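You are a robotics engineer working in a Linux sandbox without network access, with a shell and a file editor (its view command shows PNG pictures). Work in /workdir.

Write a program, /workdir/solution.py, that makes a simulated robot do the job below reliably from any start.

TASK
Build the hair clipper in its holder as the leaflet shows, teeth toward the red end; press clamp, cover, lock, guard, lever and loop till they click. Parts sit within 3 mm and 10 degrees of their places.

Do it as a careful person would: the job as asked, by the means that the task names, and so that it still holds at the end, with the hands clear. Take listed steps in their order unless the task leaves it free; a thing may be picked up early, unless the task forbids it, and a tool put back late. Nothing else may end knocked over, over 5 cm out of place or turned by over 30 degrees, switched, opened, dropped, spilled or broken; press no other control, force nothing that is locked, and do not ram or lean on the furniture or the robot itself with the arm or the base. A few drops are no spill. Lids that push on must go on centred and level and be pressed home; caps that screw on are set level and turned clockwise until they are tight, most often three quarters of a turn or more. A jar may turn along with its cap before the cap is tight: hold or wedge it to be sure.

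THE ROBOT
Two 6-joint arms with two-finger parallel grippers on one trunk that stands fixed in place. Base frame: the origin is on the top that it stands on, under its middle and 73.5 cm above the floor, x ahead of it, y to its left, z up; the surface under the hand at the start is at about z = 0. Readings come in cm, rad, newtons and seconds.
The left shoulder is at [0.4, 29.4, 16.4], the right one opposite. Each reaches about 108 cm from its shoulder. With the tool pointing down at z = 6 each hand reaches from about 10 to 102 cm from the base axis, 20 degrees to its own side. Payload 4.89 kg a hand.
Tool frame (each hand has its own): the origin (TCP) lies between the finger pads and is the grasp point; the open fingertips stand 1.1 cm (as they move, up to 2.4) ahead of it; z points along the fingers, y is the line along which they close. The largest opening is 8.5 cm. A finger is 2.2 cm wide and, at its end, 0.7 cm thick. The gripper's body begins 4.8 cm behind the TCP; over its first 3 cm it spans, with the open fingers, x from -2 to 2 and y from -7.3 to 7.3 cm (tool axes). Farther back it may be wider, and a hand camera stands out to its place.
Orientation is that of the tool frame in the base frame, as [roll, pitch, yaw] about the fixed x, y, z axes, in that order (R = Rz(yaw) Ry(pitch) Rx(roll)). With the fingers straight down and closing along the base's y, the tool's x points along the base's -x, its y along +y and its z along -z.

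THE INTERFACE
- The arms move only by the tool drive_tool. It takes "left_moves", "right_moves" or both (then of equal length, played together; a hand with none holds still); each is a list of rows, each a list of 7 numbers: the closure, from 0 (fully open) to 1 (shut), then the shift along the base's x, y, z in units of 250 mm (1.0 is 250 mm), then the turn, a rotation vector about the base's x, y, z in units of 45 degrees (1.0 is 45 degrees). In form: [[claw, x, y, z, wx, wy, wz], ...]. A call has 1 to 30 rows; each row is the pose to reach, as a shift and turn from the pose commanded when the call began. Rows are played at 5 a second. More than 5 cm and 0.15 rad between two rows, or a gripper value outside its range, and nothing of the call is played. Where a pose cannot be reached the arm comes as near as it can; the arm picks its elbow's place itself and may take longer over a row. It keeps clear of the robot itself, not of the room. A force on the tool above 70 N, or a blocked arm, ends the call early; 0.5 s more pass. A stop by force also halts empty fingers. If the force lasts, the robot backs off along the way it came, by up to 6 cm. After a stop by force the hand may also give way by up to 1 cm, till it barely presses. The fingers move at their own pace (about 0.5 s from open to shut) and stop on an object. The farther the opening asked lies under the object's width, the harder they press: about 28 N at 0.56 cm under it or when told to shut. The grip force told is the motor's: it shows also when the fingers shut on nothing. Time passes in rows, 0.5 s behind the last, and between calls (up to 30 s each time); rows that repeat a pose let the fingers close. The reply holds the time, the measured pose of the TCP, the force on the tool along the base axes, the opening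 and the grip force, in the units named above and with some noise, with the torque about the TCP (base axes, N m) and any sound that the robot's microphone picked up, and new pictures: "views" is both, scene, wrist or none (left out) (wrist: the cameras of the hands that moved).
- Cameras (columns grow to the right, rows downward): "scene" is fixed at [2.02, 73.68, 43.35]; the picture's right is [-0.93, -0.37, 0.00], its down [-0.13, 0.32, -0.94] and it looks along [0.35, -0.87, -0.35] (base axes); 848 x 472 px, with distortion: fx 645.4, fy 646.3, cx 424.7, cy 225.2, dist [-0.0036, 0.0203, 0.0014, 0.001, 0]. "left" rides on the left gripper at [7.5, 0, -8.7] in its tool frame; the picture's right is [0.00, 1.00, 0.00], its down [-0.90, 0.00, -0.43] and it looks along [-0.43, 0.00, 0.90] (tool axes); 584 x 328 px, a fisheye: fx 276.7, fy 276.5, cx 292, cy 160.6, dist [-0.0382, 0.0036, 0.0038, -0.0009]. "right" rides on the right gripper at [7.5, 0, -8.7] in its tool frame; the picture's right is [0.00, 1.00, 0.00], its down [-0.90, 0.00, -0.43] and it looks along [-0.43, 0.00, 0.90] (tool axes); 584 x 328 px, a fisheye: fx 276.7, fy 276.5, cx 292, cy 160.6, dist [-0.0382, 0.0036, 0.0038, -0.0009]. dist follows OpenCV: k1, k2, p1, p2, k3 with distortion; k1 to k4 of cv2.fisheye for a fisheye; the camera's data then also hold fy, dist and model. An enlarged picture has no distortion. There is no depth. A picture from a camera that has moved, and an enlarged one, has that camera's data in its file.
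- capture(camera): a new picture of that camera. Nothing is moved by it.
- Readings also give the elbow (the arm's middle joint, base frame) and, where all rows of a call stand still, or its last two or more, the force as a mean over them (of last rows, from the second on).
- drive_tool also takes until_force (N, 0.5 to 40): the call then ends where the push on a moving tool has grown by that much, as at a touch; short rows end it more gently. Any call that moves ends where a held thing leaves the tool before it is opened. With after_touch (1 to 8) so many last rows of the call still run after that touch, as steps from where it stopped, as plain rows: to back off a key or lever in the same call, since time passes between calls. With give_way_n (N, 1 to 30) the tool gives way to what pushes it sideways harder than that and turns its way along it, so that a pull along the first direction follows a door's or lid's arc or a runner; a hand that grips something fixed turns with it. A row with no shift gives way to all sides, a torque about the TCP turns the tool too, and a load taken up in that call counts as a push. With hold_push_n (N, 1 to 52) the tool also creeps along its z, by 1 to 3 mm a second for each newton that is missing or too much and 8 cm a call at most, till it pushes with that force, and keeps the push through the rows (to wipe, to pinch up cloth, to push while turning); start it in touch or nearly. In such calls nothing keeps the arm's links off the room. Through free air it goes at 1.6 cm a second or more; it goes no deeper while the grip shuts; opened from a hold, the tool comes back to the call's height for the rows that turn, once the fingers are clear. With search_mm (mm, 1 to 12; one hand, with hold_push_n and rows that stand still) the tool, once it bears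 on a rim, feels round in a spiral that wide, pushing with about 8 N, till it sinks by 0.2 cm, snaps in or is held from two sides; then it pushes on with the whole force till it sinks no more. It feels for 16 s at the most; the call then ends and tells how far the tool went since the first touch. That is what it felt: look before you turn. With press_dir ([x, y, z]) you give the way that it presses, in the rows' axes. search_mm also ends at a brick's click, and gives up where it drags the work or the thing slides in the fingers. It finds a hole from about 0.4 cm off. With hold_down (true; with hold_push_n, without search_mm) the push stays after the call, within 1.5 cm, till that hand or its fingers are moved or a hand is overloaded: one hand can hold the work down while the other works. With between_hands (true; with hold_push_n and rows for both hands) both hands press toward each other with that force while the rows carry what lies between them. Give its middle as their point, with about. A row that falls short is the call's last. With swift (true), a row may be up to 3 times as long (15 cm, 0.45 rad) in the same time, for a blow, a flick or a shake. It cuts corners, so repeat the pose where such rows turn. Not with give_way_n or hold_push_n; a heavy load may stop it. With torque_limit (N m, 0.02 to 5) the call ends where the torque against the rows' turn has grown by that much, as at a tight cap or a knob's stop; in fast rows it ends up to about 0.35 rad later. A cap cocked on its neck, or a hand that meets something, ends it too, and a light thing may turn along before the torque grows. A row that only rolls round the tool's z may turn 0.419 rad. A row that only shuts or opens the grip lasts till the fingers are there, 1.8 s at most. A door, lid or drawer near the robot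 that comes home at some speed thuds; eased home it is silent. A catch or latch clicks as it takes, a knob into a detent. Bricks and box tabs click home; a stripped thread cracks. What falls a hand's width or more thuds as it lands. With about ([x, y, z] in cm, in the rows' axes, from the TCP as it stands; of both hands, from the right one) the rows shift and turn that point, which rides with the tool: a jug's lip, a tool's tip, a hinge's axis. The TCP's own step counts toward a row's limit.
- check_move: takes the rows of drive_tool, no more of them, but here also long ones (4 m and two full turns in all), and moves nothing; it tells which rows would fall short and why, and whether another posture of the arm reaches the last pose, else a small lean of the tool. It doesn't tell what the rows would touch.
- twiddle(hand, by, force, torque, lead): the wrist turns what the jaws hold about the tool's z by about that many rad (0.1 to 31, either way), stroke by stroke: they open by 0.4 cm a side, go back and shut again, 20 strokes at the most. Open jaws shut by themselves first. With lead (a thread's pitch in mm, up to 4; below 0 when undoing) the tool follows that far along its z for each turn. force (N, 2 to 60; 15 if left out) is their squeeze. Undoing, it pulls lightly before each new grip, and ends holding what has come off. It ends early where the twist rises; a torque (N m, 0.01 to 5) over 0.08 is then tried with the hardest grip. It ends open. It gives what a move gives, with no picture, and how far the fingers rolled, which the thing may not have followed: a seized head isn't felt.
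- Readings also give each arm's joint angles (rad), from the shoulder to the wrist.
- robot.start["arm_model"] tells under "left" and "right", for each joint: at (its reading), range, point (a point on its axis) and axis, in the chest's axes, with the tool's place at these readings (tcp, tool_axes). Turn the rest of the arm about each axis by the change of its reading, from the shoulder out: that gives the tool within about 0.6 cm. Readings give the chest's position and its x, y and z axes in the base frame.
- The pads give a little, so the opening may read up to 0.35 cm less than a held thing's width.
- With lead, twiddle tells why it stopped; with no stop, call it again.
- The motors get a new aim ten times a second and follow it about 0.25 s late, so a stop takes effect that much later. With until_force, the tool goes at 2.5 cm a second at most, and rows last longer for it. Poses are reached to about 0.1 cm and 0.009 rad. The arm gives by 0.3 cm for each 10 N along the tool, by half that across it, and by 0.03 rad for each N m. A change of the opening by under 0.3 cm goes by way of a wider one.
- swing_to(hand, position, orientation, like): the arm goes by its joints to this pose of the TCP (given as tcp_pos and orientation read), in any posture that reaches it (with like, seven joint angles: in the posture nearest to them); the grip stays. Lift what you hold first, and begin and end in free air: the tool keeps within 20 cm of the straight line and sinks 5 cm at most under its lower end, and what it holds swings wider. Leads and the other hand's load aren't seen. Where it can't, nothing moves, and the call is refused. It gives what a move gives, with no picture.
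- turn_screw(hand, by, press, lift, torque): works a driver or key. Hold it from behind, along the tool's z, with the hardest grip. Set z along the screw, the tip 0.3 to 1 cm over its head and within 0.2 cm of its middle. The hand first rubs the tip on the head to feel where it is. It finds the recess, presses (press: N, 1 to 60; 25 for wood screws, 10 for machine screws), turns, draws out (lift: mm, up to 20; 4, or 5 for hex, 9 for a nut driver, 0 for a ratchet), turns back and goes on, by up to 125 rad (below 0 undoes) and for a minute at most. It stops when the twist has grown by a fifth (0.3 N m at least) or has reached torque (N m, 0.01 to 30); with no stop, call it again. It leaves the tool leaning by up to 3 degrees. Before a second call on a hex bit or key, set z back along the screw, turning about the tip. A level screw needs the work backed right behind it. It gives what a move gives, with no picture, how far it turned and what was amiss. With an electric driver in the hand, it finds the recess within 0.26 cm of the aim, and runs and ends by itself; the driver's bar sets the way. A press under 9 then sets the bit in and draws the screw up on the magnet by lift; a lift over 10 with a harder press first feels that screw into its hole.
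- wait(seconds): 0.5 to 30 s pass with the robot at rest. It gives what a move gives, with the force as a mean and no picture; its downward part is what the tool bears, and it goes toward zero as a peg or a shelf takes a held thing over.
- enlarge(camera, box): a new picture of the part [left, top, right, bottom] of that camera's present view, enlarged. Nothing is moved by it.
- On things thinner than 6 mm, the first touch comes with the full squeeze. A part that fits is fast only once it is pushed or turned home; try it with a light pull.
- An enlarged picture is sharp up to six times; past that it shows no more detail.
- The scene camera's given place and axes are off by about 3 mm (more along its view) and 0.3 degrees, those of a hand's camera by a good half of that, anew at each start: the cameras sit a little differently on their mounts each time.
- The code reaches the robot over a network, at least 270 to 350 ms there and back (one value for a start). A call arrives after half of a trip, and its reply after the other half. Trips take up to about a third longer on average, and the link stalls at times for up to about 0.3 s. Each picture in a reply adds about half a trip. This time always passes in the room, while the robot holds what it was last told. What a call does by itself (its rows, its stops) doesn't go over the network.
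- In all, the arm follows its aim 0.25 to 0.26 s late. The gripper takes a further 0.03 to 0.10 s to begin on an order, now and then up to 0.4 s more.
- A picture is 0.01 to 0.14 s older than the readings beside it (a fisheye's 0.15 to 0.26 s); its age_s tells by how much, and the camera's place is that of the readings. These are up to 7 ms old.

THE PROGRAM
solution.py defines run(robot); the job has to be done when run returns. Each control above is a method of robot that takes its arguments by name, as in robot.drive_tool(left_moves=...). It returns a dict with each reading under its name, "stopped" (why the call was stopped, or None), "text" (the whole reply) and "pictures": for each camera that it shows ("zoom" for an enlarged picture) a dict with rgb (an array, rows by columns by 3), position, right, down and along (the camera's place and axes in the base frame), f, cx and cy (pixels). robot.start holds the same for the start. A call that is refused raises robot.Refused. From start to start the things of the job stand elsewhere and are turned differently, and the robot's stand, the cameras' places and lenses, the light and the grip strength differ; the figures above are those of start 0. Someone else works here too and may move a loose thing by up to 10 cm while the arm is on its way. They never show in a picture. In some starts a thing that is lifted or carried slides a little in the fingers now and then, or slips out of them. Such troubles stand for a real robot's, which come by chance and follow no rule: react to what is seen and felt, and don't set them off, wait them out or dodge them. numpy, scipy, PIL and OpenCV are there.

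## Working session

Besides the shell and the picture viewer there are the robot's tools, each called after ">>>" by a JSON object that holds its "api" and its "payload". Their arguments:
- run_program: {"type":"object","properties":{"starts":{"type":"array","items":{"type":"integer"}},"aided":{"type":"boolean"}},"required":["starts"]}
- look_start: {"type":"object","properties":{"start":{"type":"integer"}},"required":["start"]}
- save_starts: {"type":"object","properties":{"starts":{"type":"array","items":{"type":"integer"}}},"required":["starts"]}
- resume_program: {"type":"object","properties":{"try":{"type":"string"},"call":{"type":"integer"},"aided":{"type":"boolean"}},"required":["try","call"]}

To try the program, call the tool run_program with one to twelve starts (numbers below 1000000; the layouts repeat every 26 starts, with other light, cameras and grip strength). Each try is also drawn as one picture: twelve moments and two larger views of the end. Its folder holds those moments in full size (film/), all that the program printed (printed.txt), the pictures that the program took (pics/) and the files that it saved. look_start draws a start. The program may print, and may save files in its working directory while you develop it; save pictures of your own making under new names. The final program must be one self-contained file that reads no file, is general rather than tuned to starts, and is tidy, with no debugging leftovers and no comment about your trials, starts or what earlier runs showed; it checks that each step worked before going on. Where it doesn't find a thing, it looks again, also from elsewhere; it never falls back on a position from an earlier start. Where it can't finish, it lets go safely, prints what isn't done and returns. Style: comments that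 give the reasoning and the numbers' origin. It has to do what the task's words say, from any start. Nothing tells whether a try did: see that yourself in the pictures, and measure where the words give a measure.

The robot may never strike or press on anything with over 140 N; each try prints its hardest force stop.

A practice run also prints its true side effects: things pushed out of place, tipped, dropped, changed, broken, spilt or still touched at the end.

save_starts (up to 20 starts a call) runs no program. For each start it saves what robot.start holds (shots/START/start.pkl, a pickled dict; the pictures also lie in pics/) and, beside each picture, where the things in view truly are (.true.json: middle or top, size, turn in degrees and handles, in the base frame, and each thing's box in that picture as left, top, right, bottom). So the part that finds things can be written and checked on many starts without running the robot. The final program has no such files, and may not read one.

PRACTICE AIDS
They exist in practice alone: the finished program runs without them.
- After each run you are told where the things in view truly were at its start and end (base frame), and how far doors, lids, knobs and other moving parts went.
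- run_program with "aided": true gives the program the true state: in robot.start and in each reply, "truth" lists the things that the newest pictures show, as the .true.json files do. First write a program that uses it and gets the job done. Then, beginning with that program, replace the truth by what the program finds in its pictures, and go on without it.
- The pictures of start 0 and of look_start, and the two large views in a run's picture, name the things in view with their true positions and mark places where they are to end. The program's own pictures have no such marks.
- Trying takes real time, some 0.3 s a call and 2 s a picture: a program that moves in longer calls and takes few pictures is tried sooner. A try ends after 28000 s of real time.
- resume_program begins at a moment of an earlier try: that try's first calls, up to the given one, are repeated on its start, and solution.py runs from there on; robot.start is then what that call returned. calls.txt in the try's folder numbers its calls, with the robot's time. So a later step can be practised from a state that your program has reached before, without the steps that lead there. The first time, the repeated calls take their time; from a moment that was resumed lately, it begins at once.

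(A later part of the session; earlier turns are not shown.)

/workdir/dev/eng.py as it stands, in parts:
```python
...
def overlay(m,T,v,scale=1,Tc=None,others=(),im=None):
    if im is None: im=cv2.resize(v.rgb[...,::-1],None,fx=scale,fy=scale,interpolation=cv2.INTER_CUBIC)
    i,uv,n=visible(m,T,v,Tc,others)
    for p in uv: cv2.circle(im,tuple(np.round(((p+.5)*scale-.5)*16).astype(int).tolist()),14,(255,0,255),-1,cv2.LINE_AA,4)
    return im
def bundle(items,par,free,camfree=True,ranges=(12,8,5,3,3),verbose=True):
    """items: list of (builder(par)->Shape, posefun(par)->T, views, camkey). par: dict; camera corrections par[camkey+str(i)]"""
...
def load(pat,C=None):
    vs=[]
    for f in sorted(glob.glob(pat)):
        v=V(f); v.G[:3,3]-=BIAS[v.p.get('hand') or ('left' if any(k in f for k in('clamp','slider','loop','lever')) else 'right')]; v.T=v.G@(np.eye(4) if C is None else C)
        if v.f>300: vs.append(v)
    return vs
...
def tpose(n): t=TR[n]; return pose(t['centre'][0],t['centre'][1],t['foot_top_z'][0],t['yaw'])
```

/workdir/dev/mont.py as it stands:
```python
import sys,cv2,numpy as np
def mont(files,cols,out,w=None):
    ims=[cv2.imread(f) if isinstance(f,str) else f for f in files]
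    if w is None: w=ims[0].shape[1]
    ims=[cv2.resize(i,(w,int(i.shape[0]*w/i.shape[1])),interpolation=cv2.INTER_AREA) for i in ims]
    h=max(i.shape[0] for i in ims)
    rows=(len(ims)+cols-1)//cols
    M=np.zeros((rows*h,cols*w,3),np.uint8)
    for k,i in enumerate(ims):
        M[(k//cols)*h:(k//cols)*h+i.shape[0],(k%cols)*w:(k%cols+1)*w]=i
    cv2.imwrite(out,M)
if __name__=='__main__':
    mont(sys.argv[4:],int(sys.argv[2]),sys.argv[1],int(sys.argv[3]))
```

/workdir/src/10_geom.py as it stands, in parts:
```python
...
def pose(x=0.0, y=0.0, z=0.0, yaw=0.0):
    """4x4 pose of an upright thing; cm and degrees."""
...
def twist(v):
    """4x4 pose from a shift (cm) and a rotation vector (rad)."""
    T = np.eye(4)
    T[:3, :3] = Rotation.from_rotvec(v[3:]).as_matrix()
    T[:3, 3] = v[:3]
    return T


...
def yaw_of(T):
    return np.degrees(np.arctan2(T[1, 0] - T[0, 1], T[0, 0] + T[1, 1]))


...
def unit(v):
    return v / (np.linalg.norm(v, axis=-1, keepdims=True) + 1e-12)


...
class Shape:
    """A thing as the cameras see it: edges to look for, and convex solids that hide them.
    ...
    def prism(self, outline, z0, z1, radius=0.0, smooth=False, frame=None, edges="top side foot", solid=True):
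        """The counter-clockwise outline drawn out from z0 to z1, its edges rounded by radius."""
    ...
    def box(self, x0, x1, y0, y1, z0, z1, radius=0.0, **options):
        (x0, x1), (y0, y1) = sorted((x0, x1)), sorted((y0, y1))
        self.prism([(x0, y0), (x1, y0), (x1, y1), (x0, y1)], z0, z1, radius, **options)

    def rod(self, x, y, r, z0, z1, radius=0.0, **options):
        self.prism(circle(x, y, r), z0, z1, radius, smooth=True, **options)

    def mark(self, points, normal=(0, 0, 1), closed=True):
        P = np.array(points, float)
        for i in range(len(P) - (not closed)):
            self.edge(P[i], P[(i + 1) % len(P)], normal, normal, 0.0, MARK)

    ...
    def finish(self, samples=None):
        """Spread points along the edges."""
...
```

View /workdir/v/a.png

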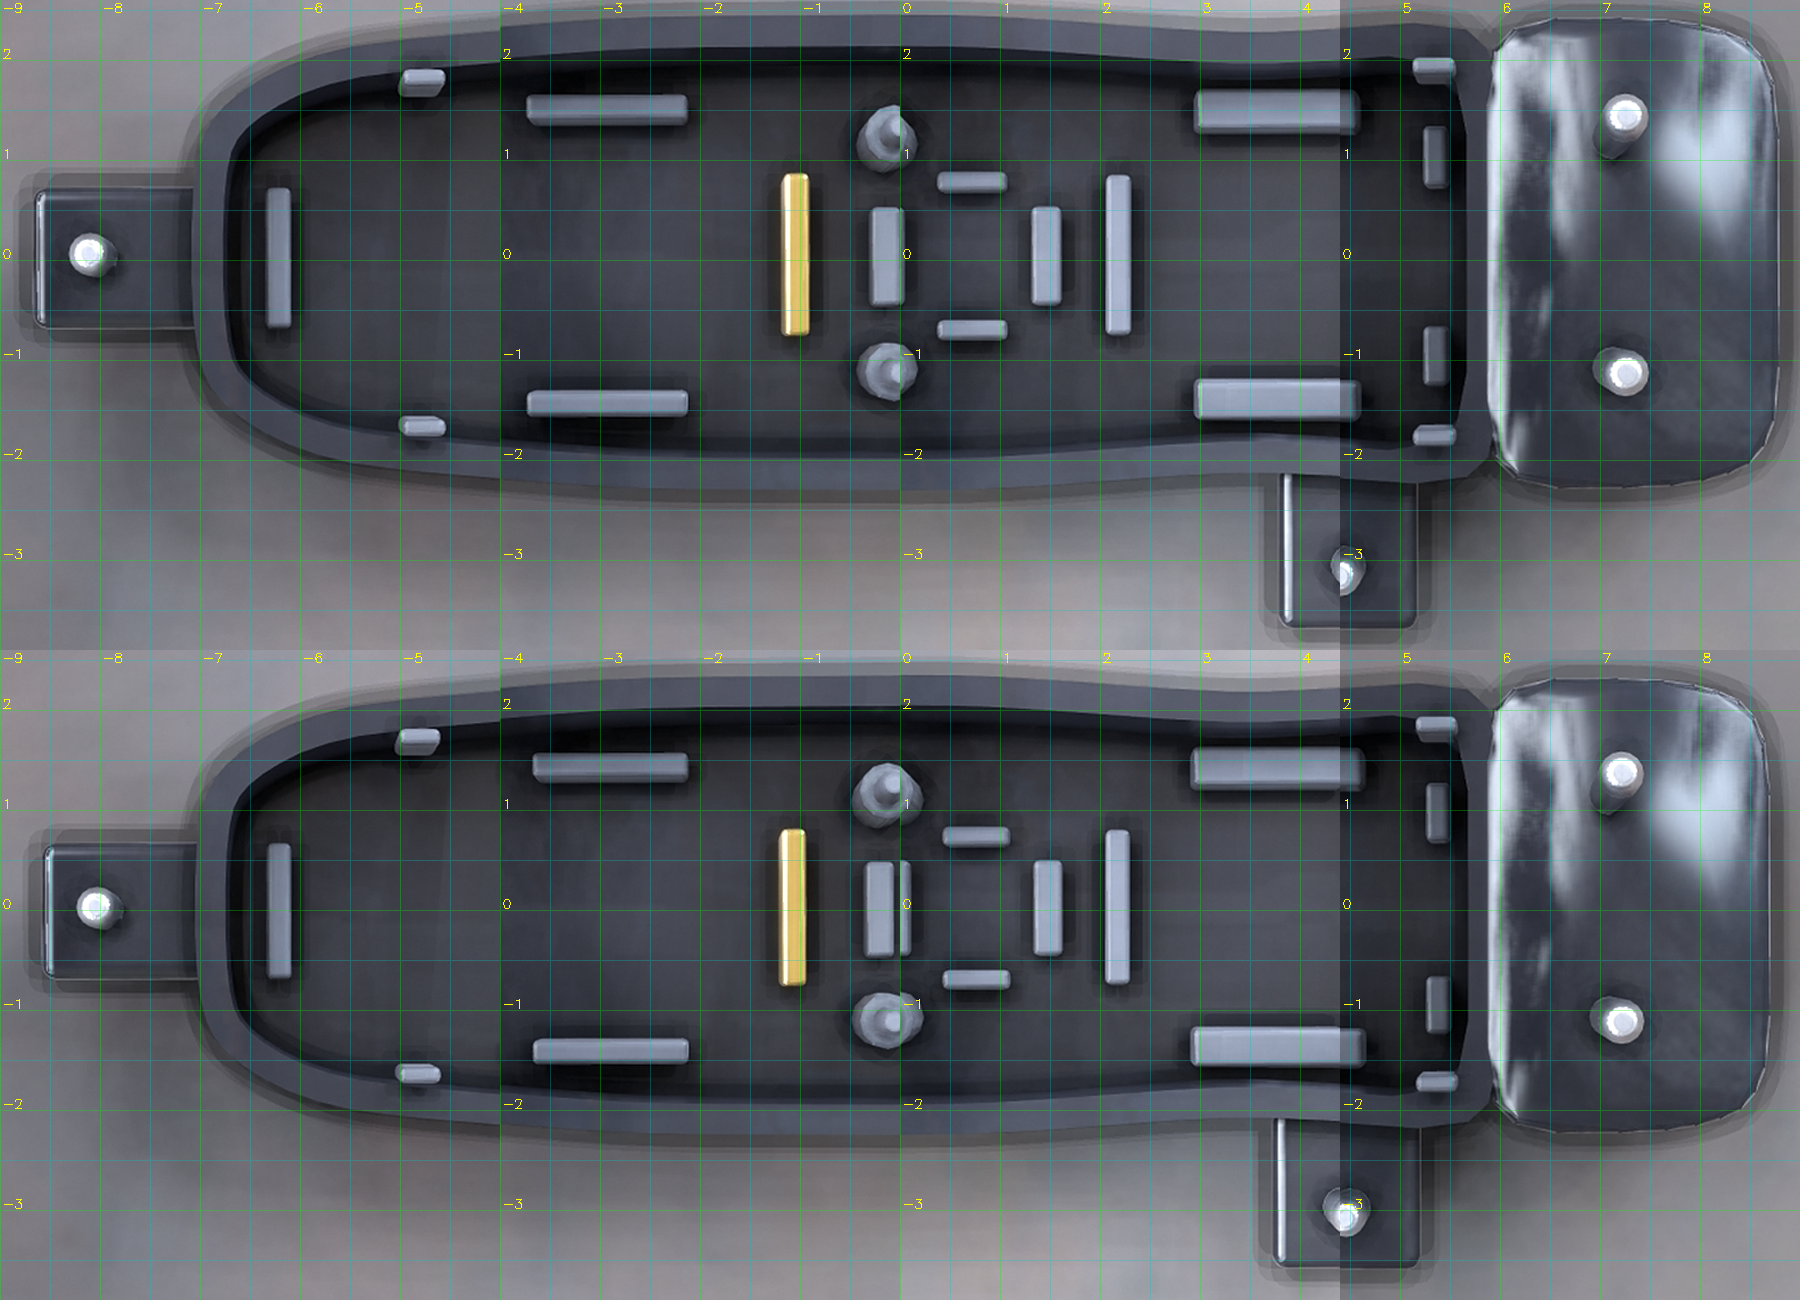

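```bash
cd /workdir; cat > dev/fit_shell.py <<'E'
import sys;sys.path.insert(0,'dev')
from eng import *
OUT=[(-7.0,0),(-6.95,.9),(-6.7,1.35),(-6.2,1.72),(-5.5,1.95),(-4.5,2.1),(-3,2.22),(-1.5,2.27),(0,2.27),(1,2.24),(2,2.17),(3.5,2.1),(4.5,2.15),(5.2,2.2),(5.7,2.1),(5.9,1.85),(5.9,0)]
INN=[(-6.7,0),(-6.65,.8),(-6.45,1.15),(-6.05,1.45),(-5.45,1.66),(-4.5,1.8),(-3,1.92),(-1.5,1.97),(0,1.97),(1,1.94),(2,1.87),(3.5,1.8),(4.5,1.85),(5.2,1.88),(5.5,1.75),(5.62,1.3),(5.68,0)]
HEAD=[(5.9,1.6),(6.05,1.95),(6.4,2.17),(7.0,2.22),(7.7,2.17),(8.2,2.0),(8.5,1.65),(8.65,1.0)]
def nrm(L):
    L=np.array(L,float); t=np.gradient(L,axis=0); return unit(np.c_[-t[:,1],t[:,0]])
def moved(L,p,k): 
    n=nrm(L); Q=np.array(L)+n*np.array([p.get(k+str(i),0) for i in range(len(L))])[:,None]
    if L[0][1]==0: Q[0,1]=0;Q[-1,1]=0
    return Q
RIBS=dict(a=(-6.35,-6.1,-.7,.7,.95),b=(-3.7,-2.15,1.3,1.55,.95),c=(-1.2,-.95,-.8,.8,1.15),d=(-.3,0,-.48,.48,.65),e=(.38,1.08,.63,.83,.65),f=(1.35,1.63,-.48,.48,.65),g=(2.05,2.3,-.78,.78,.82),h=(2.9,4.5,1.22,1.6,.95),i=(5.25,5.47,.68,1.25,.85),j=(-5.0,-4.6,1.55,1.72,1.9),k=(5.15,5.55,1.65,1.82,1.9))
def shell(p):
    m=Shape(.15); O=moved(OUT,p,'o'); N=moved(INN,p,'n'); z=p['rim']; fl=p['floor']
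    for s in(1,-1):
        m.mark(np.c_[O*[1,s],np.full(len(O),z)],closed=False); m.mark(np.c_[N*[1,s],np.full(len(O),z)],closed=False)
        for i in range(len(O)-1):
            q=np.array([O[i],N[i],N[i+1],O[i+1]])*[1,s]; m.prism(q[::s],0,z,edges='')
    H=moved(HEAD,p,'H'); H=np.vstack([H*[1,-1],H[::-1]]); m.prism(H,0,p['hz'],.05,smooth=True,edges='top')
    for k,v in RIBS.items():
        x0,x1,y0,y1,zz=[p[k+'_'+str(i)] for i in range(5)]
        if v[2]<0: m.box(x0,x1,-y1,y1,fl,zz,.04,edges='top')
        else:
            for s in(1,-1): m.box(x0,x1,s*y0,s*y1,fl,zz,.04,edges='top')
    for s in(1,-1):
        m.rod(p['px'],s*p['py'],p['pr'],fl,p['pz'],.02,edges='top side'); m.rod(p['px'],s*p['py'],p['pr2'],p['pz'],p['pz2'],.08,edges='top side')
        m.rod(p['qx'],s*p['qy'],p['qr'],p['hz'],p['qz'],p['rr'],edges='top side')
    m.box(p['t0'],-6.9,-p['tw'],p['tw'],p['tz']-.4,p['tz'],.05,edges='top'); m.rod(p['tx'],0,p['qr'],p['tz'],p['tpz'],p['rr'],edges='top side')
    m.box(p['l0'],p['l1'],p['ly'],-2.0,p['lz']-.4,p['lz'],.05,edges='top'); m.rod(p['lx'],p['lpy'],p['qr'],p['lz'],p['lpz'],p['rr'],edges='top side')
    return m
if __name__=='__main__':
    T=tpose('open clipper shell')@pose(0,.7)
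    p0=dict(rim=1.5,hz=1.5,px=-.12,py=1.15,pr=.3,pz=1.4,pr2=.15,pz2=2.0,qx=7.05,qy=1.1,qr=.2,qz=3.4,rr=.1,t0=-8.66,tw=.7,tz=1.05,tx=-8,tpz=1.85,l0=3.78,l1=5.15,ly=-3.65,lz=1.05,lx=4.45,lpy=-3,lpz=1.85)
    for k,v in RIBS.items():
        for i in range(5): p0[k+'_'+str(i)]=v[i]
    par=dict(p0,floor=.25,X=T[0,3],Y=T[1,3],A=yaw_of(T),L0=.036); pf=lambda p:pose(p['X'],p['Y'],0,p['A'])
    vs=load('runs/007_start0/shell*.pkl')
    import fit_parts as fp
    PP=pickle.load(open('dev/parts.par','rb'))
    cf=['L%d'%i for i in range(6)]
    par=bundle([(shell,pf,vs,'L')],par,['X','Y','A']+cf,ranges=(12,8,6))
    fr=[k for k in p0 if not(k[1:]=='_2' and RIBS[k[0]][2]<0) and k not in('qx','rim')]
    par=bundle([(shell,pf,vs,'L')],par,['X','Y','A']+cf+fr+['o%d'%i for i in range(17)]+['n%d'%i for i in range(17)]+['H%d'%i for i in range(8)],ranges=(8,5,4))
    pickle.dump(par,open('dev/shell.par','wb'))
    print({k:round(float(par[k]),3) for k in list(p0)+cf+['X','Y','A'] if '_' not in k})
    for k in RIBS: print(k,[round(float(par[k+'_'+str(i)]),2) for i in range(5)])
    print(moved(OUT,par,'o').round(2).tolist(),moved(INN,par,'n').round(2).tolist(),moved(HEAD,par,'H').round(2).tolist(),sep='\n')
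    C=twist(np.array([par[k] for k in cf])); m=shell(par).finish()
    mont([overlay(m,pf(par),v,1,v.G@C) for v in vs if '106_38' in v.name],4,'v/a.png',480)
E
time python3 dev/fit_shell.py
```

```text
rng 12 med 1.244 17818
rng 8 med 0.926 17808
rng 6 med 0.8 17707
rng 8 med 0.583 17898
rng 5 med 0.452 17754
rng 4 med 0.414 17568
{'rim': 1.5, 'hz': 1.498, 'px': -0.138, 'py': 1.146, 'pr': 0.275, 'pz': 1.353, 'pr2': 0.141, 'pz2': 1.94, 'qx': 7.05, 'qy': 1.096, 'qr': 0.195, 'qz': 3.359, 'rr': 0.207, 't0': -8.539, 'tw': 0.658, 'tz': 1.064, 'tx': -7.977, 'tpz': 1.826, 'l0': 3.82, 'l1': 5.135, 'ly': -3.666, 'lz': 1.031, 'lx': 4.456, 'lpy': -3.04, 'lpz': 1.82, 'L0': -0.006, 'L1': -0.029, 'L2': 0.017, 'L3': 0.001, 'L4': 0.002, 'L5': -0.0, 'X': 52.719, 'Y': 24.702, 'A': -163.921}
a [-6.32, -6.09, -0.7, 0.69, 0.88]
b [-3.72, -2.13, 1.34, 1.58, 0.9]
c [-1.18, -0.94, -0.8, 0.78, 1.08]
d [-0.28, 0.01, -0.48, 0.5, 0.58]
e [0.37, 1.05, 0.65, 0.84, 0.61]
f [1.31, 1.6, -0.48, 0.5, 0.59]
g [2.06, 2.3, -0.78, 0.79, 0.79]
h [2.96, 4.54, 1.24, 1.64, 0.88]
i [5.19, 5.43, 0.7, 1.29, 0.8]
j [-5.03, -4.64, 1.56, 1.71, 1.88]
k [5.16, 5.55, 1.66, 1.81, 1.88]
[[-7.04, 0.0], [-6.99, 0.91], [-6.76, 1.41], [-6.22, 1.76], [-5.51, 2.0], [-4.5, 2.1], [-3.0, 2.23], [-1.5, 2.26], [-0.0, 2.27], [1.0, 2.25], [2.0, 2.18], [3.5, 2.09], [4.5, 2.15], [5.2, 2.2], [5.71, 2.12], [5.91, 1.85], [5.85, 0.0]]
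[[-6.72, 0.0], [-6.7, 0.81], [-6.51, 1.21], [-6.07, 1.5], [-5.46, 1.69], [-4.5, 1.8], [-3.0, 1.93], [-1.5, 1.96], [-0.0, 1.97], [1.0, 1.95], [2.0, 1.88], [3.5, 1.79], [4.5, 1.85], [5.2, 1.87], [5.51, 1.76], [5.64, 1.3], [5.66, 0.0]]
[[5.85, 1.62], [5.98, 2.01], [6.38, 2.23], [7.0, 2.25], [7.71, 2.21], [8.26, 2.09], [8.58, 1.69], [8.64, 1.0]]
real	1m59.690s
user	2m7.395s
sys	0m0.529s
```

```bash
cd /workdir && ls -la . src dev runs && cat src/10_geom.py && cat dev/base0.py
```

```text
.:
total 44
drwxr-xr-x  9 agent agent 4096 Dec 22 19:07 .
drwxr-xr-x 22 root  root  4096 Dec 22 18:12 ..
drwxr-xr-x  2 agent agent 4096 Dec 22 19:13 dev
drwxr-xr-x  2 agent agent 4096 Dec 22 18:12 pics
drwxr-xr-x 10 agent agent 4096 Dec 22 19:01 runs
drwxr-xr-x 27 agent agent 4096 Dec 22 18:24 shots
-rw-r--r--  1 agent agent 4507 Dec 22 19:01 solution.py
drwxr-xr-x  2 agent agent 4096 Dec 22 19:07 src
drwxr-xr-x  3 agent agent 4096 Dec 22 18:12 start0
drwxr-xr-x  2 agent agent 4096 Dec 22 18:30 v

dev:
total 68
drwxr-xr-x 2 agent agent 4096 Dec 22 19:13 .
drwxr-xr-x 9 agent agent 4096 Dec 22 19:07 ..
-rw-r--r-- 1 agent agent 3677 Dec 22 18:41 base0.py
-rw-r--r-- 1 agent agent 5678 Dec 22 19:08 eng.py
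-rw-r--r-- 1 agent agent 1886 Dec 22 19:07 fit_holder.py
-rw-r--r-- 1 agent agent 5173 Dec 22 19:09 fit_parts.py
-rw-r--r-- 1 agent agent 3768 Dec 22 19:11 fit_shell.py
-rw-r--r-- 1 agent agent 1041 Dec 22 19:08 holder.par
-rw-r--r-- 1 agent agent  593 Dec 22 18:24 mont.py
-rw-r--r-- 1 agent agent 4577 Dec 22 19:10 parts.par
-rw-r--r-- 1 agent agent  636 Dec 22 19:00 plot.py
-rw-r--r-- 1 agent agent 3265 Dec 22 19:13 shell.par
-rw-r--r-- 1 agent agent  889 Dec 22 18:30 t1.py
-rw-r--r-- 1 agent agent  900 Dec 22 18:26 tab.py

runs:
total 40
drwxr-xr-x 10 agent agent 4096 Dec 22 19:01 .
drwxr-xr-x  9 agent agent 4096 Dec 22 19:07 ..
drwxr-xr-x  3 agent agent 4096 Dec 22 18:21 002_start1
drwxr-xr-x  4 agent agent 4096 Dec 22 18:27 004_start0
drwxr-xr-x  4 agent agent 4096 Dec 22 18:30 005_start0
drwxr-xr-x  4 agent agent 4096 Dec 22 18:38 006_start0
drwxr-xr-x  4 agent agent 4096 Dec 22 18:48 007_start0
drwxr-xr-x  4 agent agent 4096 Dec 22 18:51 008_start0
drwxr-xr-x  4 agent agent 4096 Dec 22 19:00 009_start0
drwxr-xr-x  4 agent agent 4096 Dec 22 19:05 010_start0

src:
total 16
drwxr-xr-x 2 agent agent 4096 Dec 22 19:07 .
drwxr-xr-x 9 agent agent 4096 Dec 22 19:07 ..
-rw-r--r-- 1 agent agent 6269 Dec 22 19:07 10_geom.py
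# ---------------------------------------------------------------- poses

def pose(x=0.0, y=0.0, z=0.0, yaw=0.0):
    """4x4 pose of an upright thing; cm and degrees."""
    T = np.eye(4)
    c, s = np.cos(np.radians(yaw)), np.sin(np.radians(yaw))
    T[:2, :2] = [[c, -s], [s, c]]
    T[:3, 3] = x, y, z
    return T


def twist(v):
    """4x4 pose from a shift (cm) and a rotation vector (rad)."""
    T = np.eye(4)
    T[:3, :3] = Rotation.from_rotvec(v[3:]).as_matrix()
    T[:3, 3] = v[:3]
    return T


def untwist(T):
    return np.r_[T[:3, 3], Rotation.from_matrix(T[:3, :3]).as_rotvec()]


def inv(T):
    return np.linalg.inv(T)


def apply(T, points):
    return np.asarray(points, float) @ T[:3, :3].T + T[:3, 3]


def yaw_of(T):
    return np.degrees(np.arctan2(T[1, 0] - T[0, 1], T[0, 0] + T[1, 1]))


def tilt_of(T):
    return np.degrees(np.arccos(np.clip(T[2, 2], -1, 1)))


def wrap(angle, period=360.0):
    return (angle + period / 2) % period - period / 2


def unit(v):
    return v / (np.linalg.norm(v, axis=-1, keepdims=True) + 1e-12)


# ---------------------------------------------------------------- shapes

CREASE, OUTLINE, MARK = 0, 1, 2


class Shape:
    """A thing as the cameras see it: edges to look for, and convex solids that hide them.

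    An edge lies between two faces and may be rounded. A CREASE shows whenever one of
    its faces does, an OUTLINE only where the surface turns away, a MARK lies in a face.
    """

    def __init__(self, spacing):
        self.spacing = spacing
        self.edges = []
        self.solids = []
        self.corners = []

    def edge(self, a, b, n1, n2, radius=0.0, kind=CREASE):
        self.edges.append(np.r_[a, b, n1, n2, radius, kind])

    def prism(self, outline, z0, z1, radius=0.0, smooth=False, frame=None, edges="top side foot", solid=True):
        """The counter-clockwise outline drawn out from z0 to z1, its edges rounded by radius."""
        M = np.eye(3) if frame is None else np.array(frame, float).T
        P = np.array(outline, float)
        along = unit(np.roll(P, -1, 0) - P)
        out = np.c_[along[:, 1], -along[:, 0]]
        before = np.roll(out, 1, 0)
        core = P - radius * (out + before) / (1 + (out * before).sum(1))[:, None]
        up = M[:, 2]
        for i in range(len(P)):
            a, b, n = core[i], core[(i + 1) % len(P)], M @ np.r_[out[i], 0]
            if "top" in edges:
                self.edge(M @ np.r_[a, z1 - radius], M @ np.r_[b, z1 - radius], n, up, radius)
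            if "foot" in edges:
                self.edge(M @ np.r_[a, z0 + radius], M @ np.r_[b, z0 + radius], n, -up, radius)
            if "side" in edges:
                self.edge(M @ np.r_[a, z0 + radius], M @ np.r_[a, z1 - radius], n, M @ np.r_[before[i], 0],
                          radius, OUTLINE if smooth else CREASE)
        if solid:
            normals = np.vstack([np.c_[out, np.zeros(len(P))], [0, 0, 1], [0, 0, -1]])
            self.solids.append((normals @ M.T, np.r_[(out * P).sum(1), z1, -z0] - 0.45 * radius - 0.01))
            self.corners.append(np.vstack([np.c_[P, np.full(len(P), z)] for z in (z0, z1)]) @ M.T)

    def box(self, x0, x1, y0, y1, z0, z1, radius=0.0, **options):
        (x0, x1), (y0, y1) = sorted((x0, x1)), sorted((y0, y1))
        self.prism([(x0, y0), (x1, y0), (x1, y1), (x0, y1)], z0, z1, radius, **options)

    def rod(self, x, y, r, z0, z1, radius=0.0, **options):
        self.prism(circle(x, y, r), z0, z1, radius, smooth=True, **options)

    def mark(self, points, normal=(0, 0, 1), closed=True):
        P = np.array(points, float)
        for i in range(len(P) - (not closed)):
            self.edge(P[i], P[(i + 1) % len(P)], normal, normal, 0.0, MARK)

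    def hole(self, x, y, r, z, normal=(0, 0, 1)):
        self.mark(np.c_[circle(x, y, r), np.full(20, z)], normal)

    def finish(self, samples=None):
        """Spread points along the edges."""
        E = np.array(self.edges)
        if samples is None:
            count = np.maximum(1, np.round(np.linalg.norm(E[:, 3:6] - E[:, :3], axis=1) / self.spacing)).astype(int)
            samples = np.repeat(np.arange(len(E)), count), np.concatenate([(np.arange(n) + 0.5) / n for n in count])
        self.samples = samples
        E = E[samples[0]]
        self.points = E[:, :3] + (E[:, 3:6] - E[:, :3]) * samples[1][:, None]
        self.tangents = unit(E[:, 3:6] - E[:, :3])
        self.n1, self.n2, self.radius, self.kind = E[:, 6:9], E[:, 9:12], E[:, 12], E[:, 13]
        self.hull = np.vstack(self.corners)
        self.middle = (self.hull.min(0) + self.hull.max(0)) / 2
        self.reach = np.linalg.norm(self.hull - self.middle, axis=1).max()
        return self

    def hides(self, points, eye):
        """Which points (own frame) have one of the solids between them and the eye."""
        ray = eye - points
        start = points + 0.03 * unit(ray)
        hidden = np.zeros(len(points), bool)
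        for normals, offsets in self.solids:
            room, speed = offsets - start @ normals.T, ray @ normals.T
            t = room / np.where(np.abs(speed) < 1e-9, 1e-9, speed)
            enter = np.where(speed <= -1e-9, t, 0).max(1)
            leave = np.where(speed > -1e-9, t, 1).min(1)
            hidden |= np.maximum(enter, 0) < leave
        return hidden

    def facing(self, eye):
        """The points as an eye (own frame) sees them on the rounded edges, and which of them face it."""
        view = unit(eye - self.points)
        front1, front2 = (self.n1 * view).sum(1) > 0.02, (self.n2 * view).sum(1) > 0.02
        between = unit(self.n1 + self.n2)
        grazing = unit(np.cross(self.tangents, view))
        grazing *= np.sign((grazing * between).sum(1))[:, None]
        outline = front1 != front2
        points = self.points + self.radius[:, None] * np.where(outline[:, None], grazing, between)
        return points, outline | (front1 & front2 & (self.kind != OUTLINE)), outline


def circle(x, y, r, n=20):
    a = np.arange(n) * 2 * np.pi / n
    r = r / np.cos(np.pi / n)
    return np.c_[x + r * np.cos(a), y + r * np.sin(a)]


ALONG_X = [(0, 1, 0), (0, 0, 1), (1, 0, 0)]     # outline in (y, z), drawn out along x
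ALONG_Y = [(0, 0, 1), (1, 0, 0), (0, 1, 0)]     # outline in (z, x), drawn out along y


import numpy as np, cv2, pickle, json, os, time
from scipy.spatial.transform import Rotation as Rot
np.set_printoptions(precision=3,suppress=True,linewidth=200)
CAM_P=np.array([7.5,0,-8.7])
_a=np.arctan2(0.4293,0.9031)
CAM_R=np.array([[0,1,0],[-np.cos(_a),0,-np.sin(_a)],[-np.sin(_a),0,np.cos(_a)]]).T  # columns: right, down, along in tool
def down(yaw_deg,pitch=0):
    return Rot.from_euler('z',yaw_deg,degrees=True).as_matrix()@Rot.from_euler('y',-pitch,degrees=True).as_matrix()@np.diag([-1.,1,-1])
def heading(h,p):
    s=1 if h=='left' else -1
    dx,dy=p[0]-6,p[1]-42*s
    return np.degrees(np.arctan2(dy,dx)+s*np.arcsin(min(1,13.4/np.hypot(dx,dy))))
def wrap(a): return (a+180)%360-180
class Bot:
    def __init__(s,robot):
        s.r=robot; s.last=robot.start; s.claw={'left':0.,'right':0.}
    def pose(s,h):
        return np.array(s.last[h+'_tcp_pos'],float),Rot.from_euler('xyz',s.last[h+'_orientation']).as_matrix()
    def yp(s,h):
        p,R=s.pose(h); yaw=np.degrees(np.arctan2(-R[0,1],R[1,1])); hd=heading(h,p)
        q=s.last[h+'_joint angles']; est=np.degrees((q[6]-q[0])*(1 if h=='left' else -1))
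        yaw=est+wrap(yaw-est); M=down(yaw).T@R
        return yaw,np.degrees(-np.arctan2(M[0,2],M[2,2]))
    def go(s,h,p=None,yaw=None,pitch=0,claw=None,step=4.5,hold=0,**kw):
        p0,R0=s.pose(h); y0,t0=s.yp(h)
        p=p0 if p is None else np.array(p,float); yaw=y0 if yaw is None else yaw
        hd=heading(h,p); yaw=hd+wrap(yaw-hd)
        if claw is not None: s.claw[h]=claw
        n=int(max(1,np.ceil(np.linalg.norm(p-p0)/step),np.ceil(np.hypot(yaw-y0,pitch-t0)/8)))
        P=[(p0+(p-p0)*k/n,down(y0+(yaw-y0)*k/n,t0+(pitch-t0)*k/n)) for k in list(range(1,n+1))+[n]*hold]
        while P:
            c,P=P[:20],P[20:]
            rows=[[float(x) for x in [s.claw[h],*((q-p0)/25),*(Rot.from_matrix(R@R0.T).as_rotvec()/(np.pi/4))]] for q,R in c]
            s.last=s.r.drive_tool(**{h+'_moves':rows},**kw); p0,R0=c[-1]
            if s.last['stopped']: print('STOP',s.last['stopped']); break
        return s.last
    def look(s,h,target,dist,yaw=0,tilt=25.4,**kw):
        Rt=down(yaw,tilt-np.degrees(_a)); al=Rt@CAM_R[:,2]
        return s.go(h,np.array(target)-al*dist-Rt@CAM_P,yaw,tilt-np.degrees(_a),**kw)
    def save(s,name,pic,h=None):
        d=dict(pic); d['readings']={k:v for k,v in s.last.items() if k not in('pictures','truth','arm_model')}; d['hand']=h
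        d['truth']=s.last.get('truth')
        pickle.dump(d,open(name+'.pkl','wb'))
    def zoom(s,h,box,name=None):
        r=s.r.enlarge(camera=h,box=[int(b) for b in box]); p=r['pictures']['zoom']
        if name: s.save(name,p,h); cv2.imwrite(name+'.png',p['rgb'][...,::-1])
        return p
    def cap(s,h,name=None):
        r=s.r.capture(camera=h); p=r['pictures'][h]
        if name: s.save(name,p,h); cv2.imwrite(name+'.png',p['rgb'][...,::-1])
        return p
def proj(pic,P):
    P=np.atleast_2d(np.asarray(P,float))-pic['position']
    x,y,z=P@pic['right'],P@pic['down'],P@pic['along']
    if pic.get('model')=='fisheye':
        r=np.hypot(x,y)+1e-12; th=np.arctan2(r,z); k=pic['dist']
        td=th*(1+k[0]*th**2+k[1]*th**4+k[2]*th**6+k[3]*th**8)
        return np.c_[pic['cx']+pic['f']*td*x/r,pic['cy']+pic['fy']*td*y/r]
    return np.c_[pic['cx']+pic['f']*x/z,pic['cy']+pic.get('fy',pic['f'])*y/z]
def handcam(b,h):
    p,R=b.pose(h); c=dict(b.r.start['pictures'][h]); c['position']=p+R@CAM_P
    M=R@CAM_R; c['right'],c['down'],c['along']=M.T
    return c
def zoom_at(b,h,P,rad,name):
    c=handcam(b,h); u,v=proj(c,P)[0]; r=rad/np.linalg.norm(np.array(P)-c['position'])*c['f']
    return b.zoom(h,[max(0,u-r),max(0,v-r),min(584,u+r),min(328,v+r)],name)
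```

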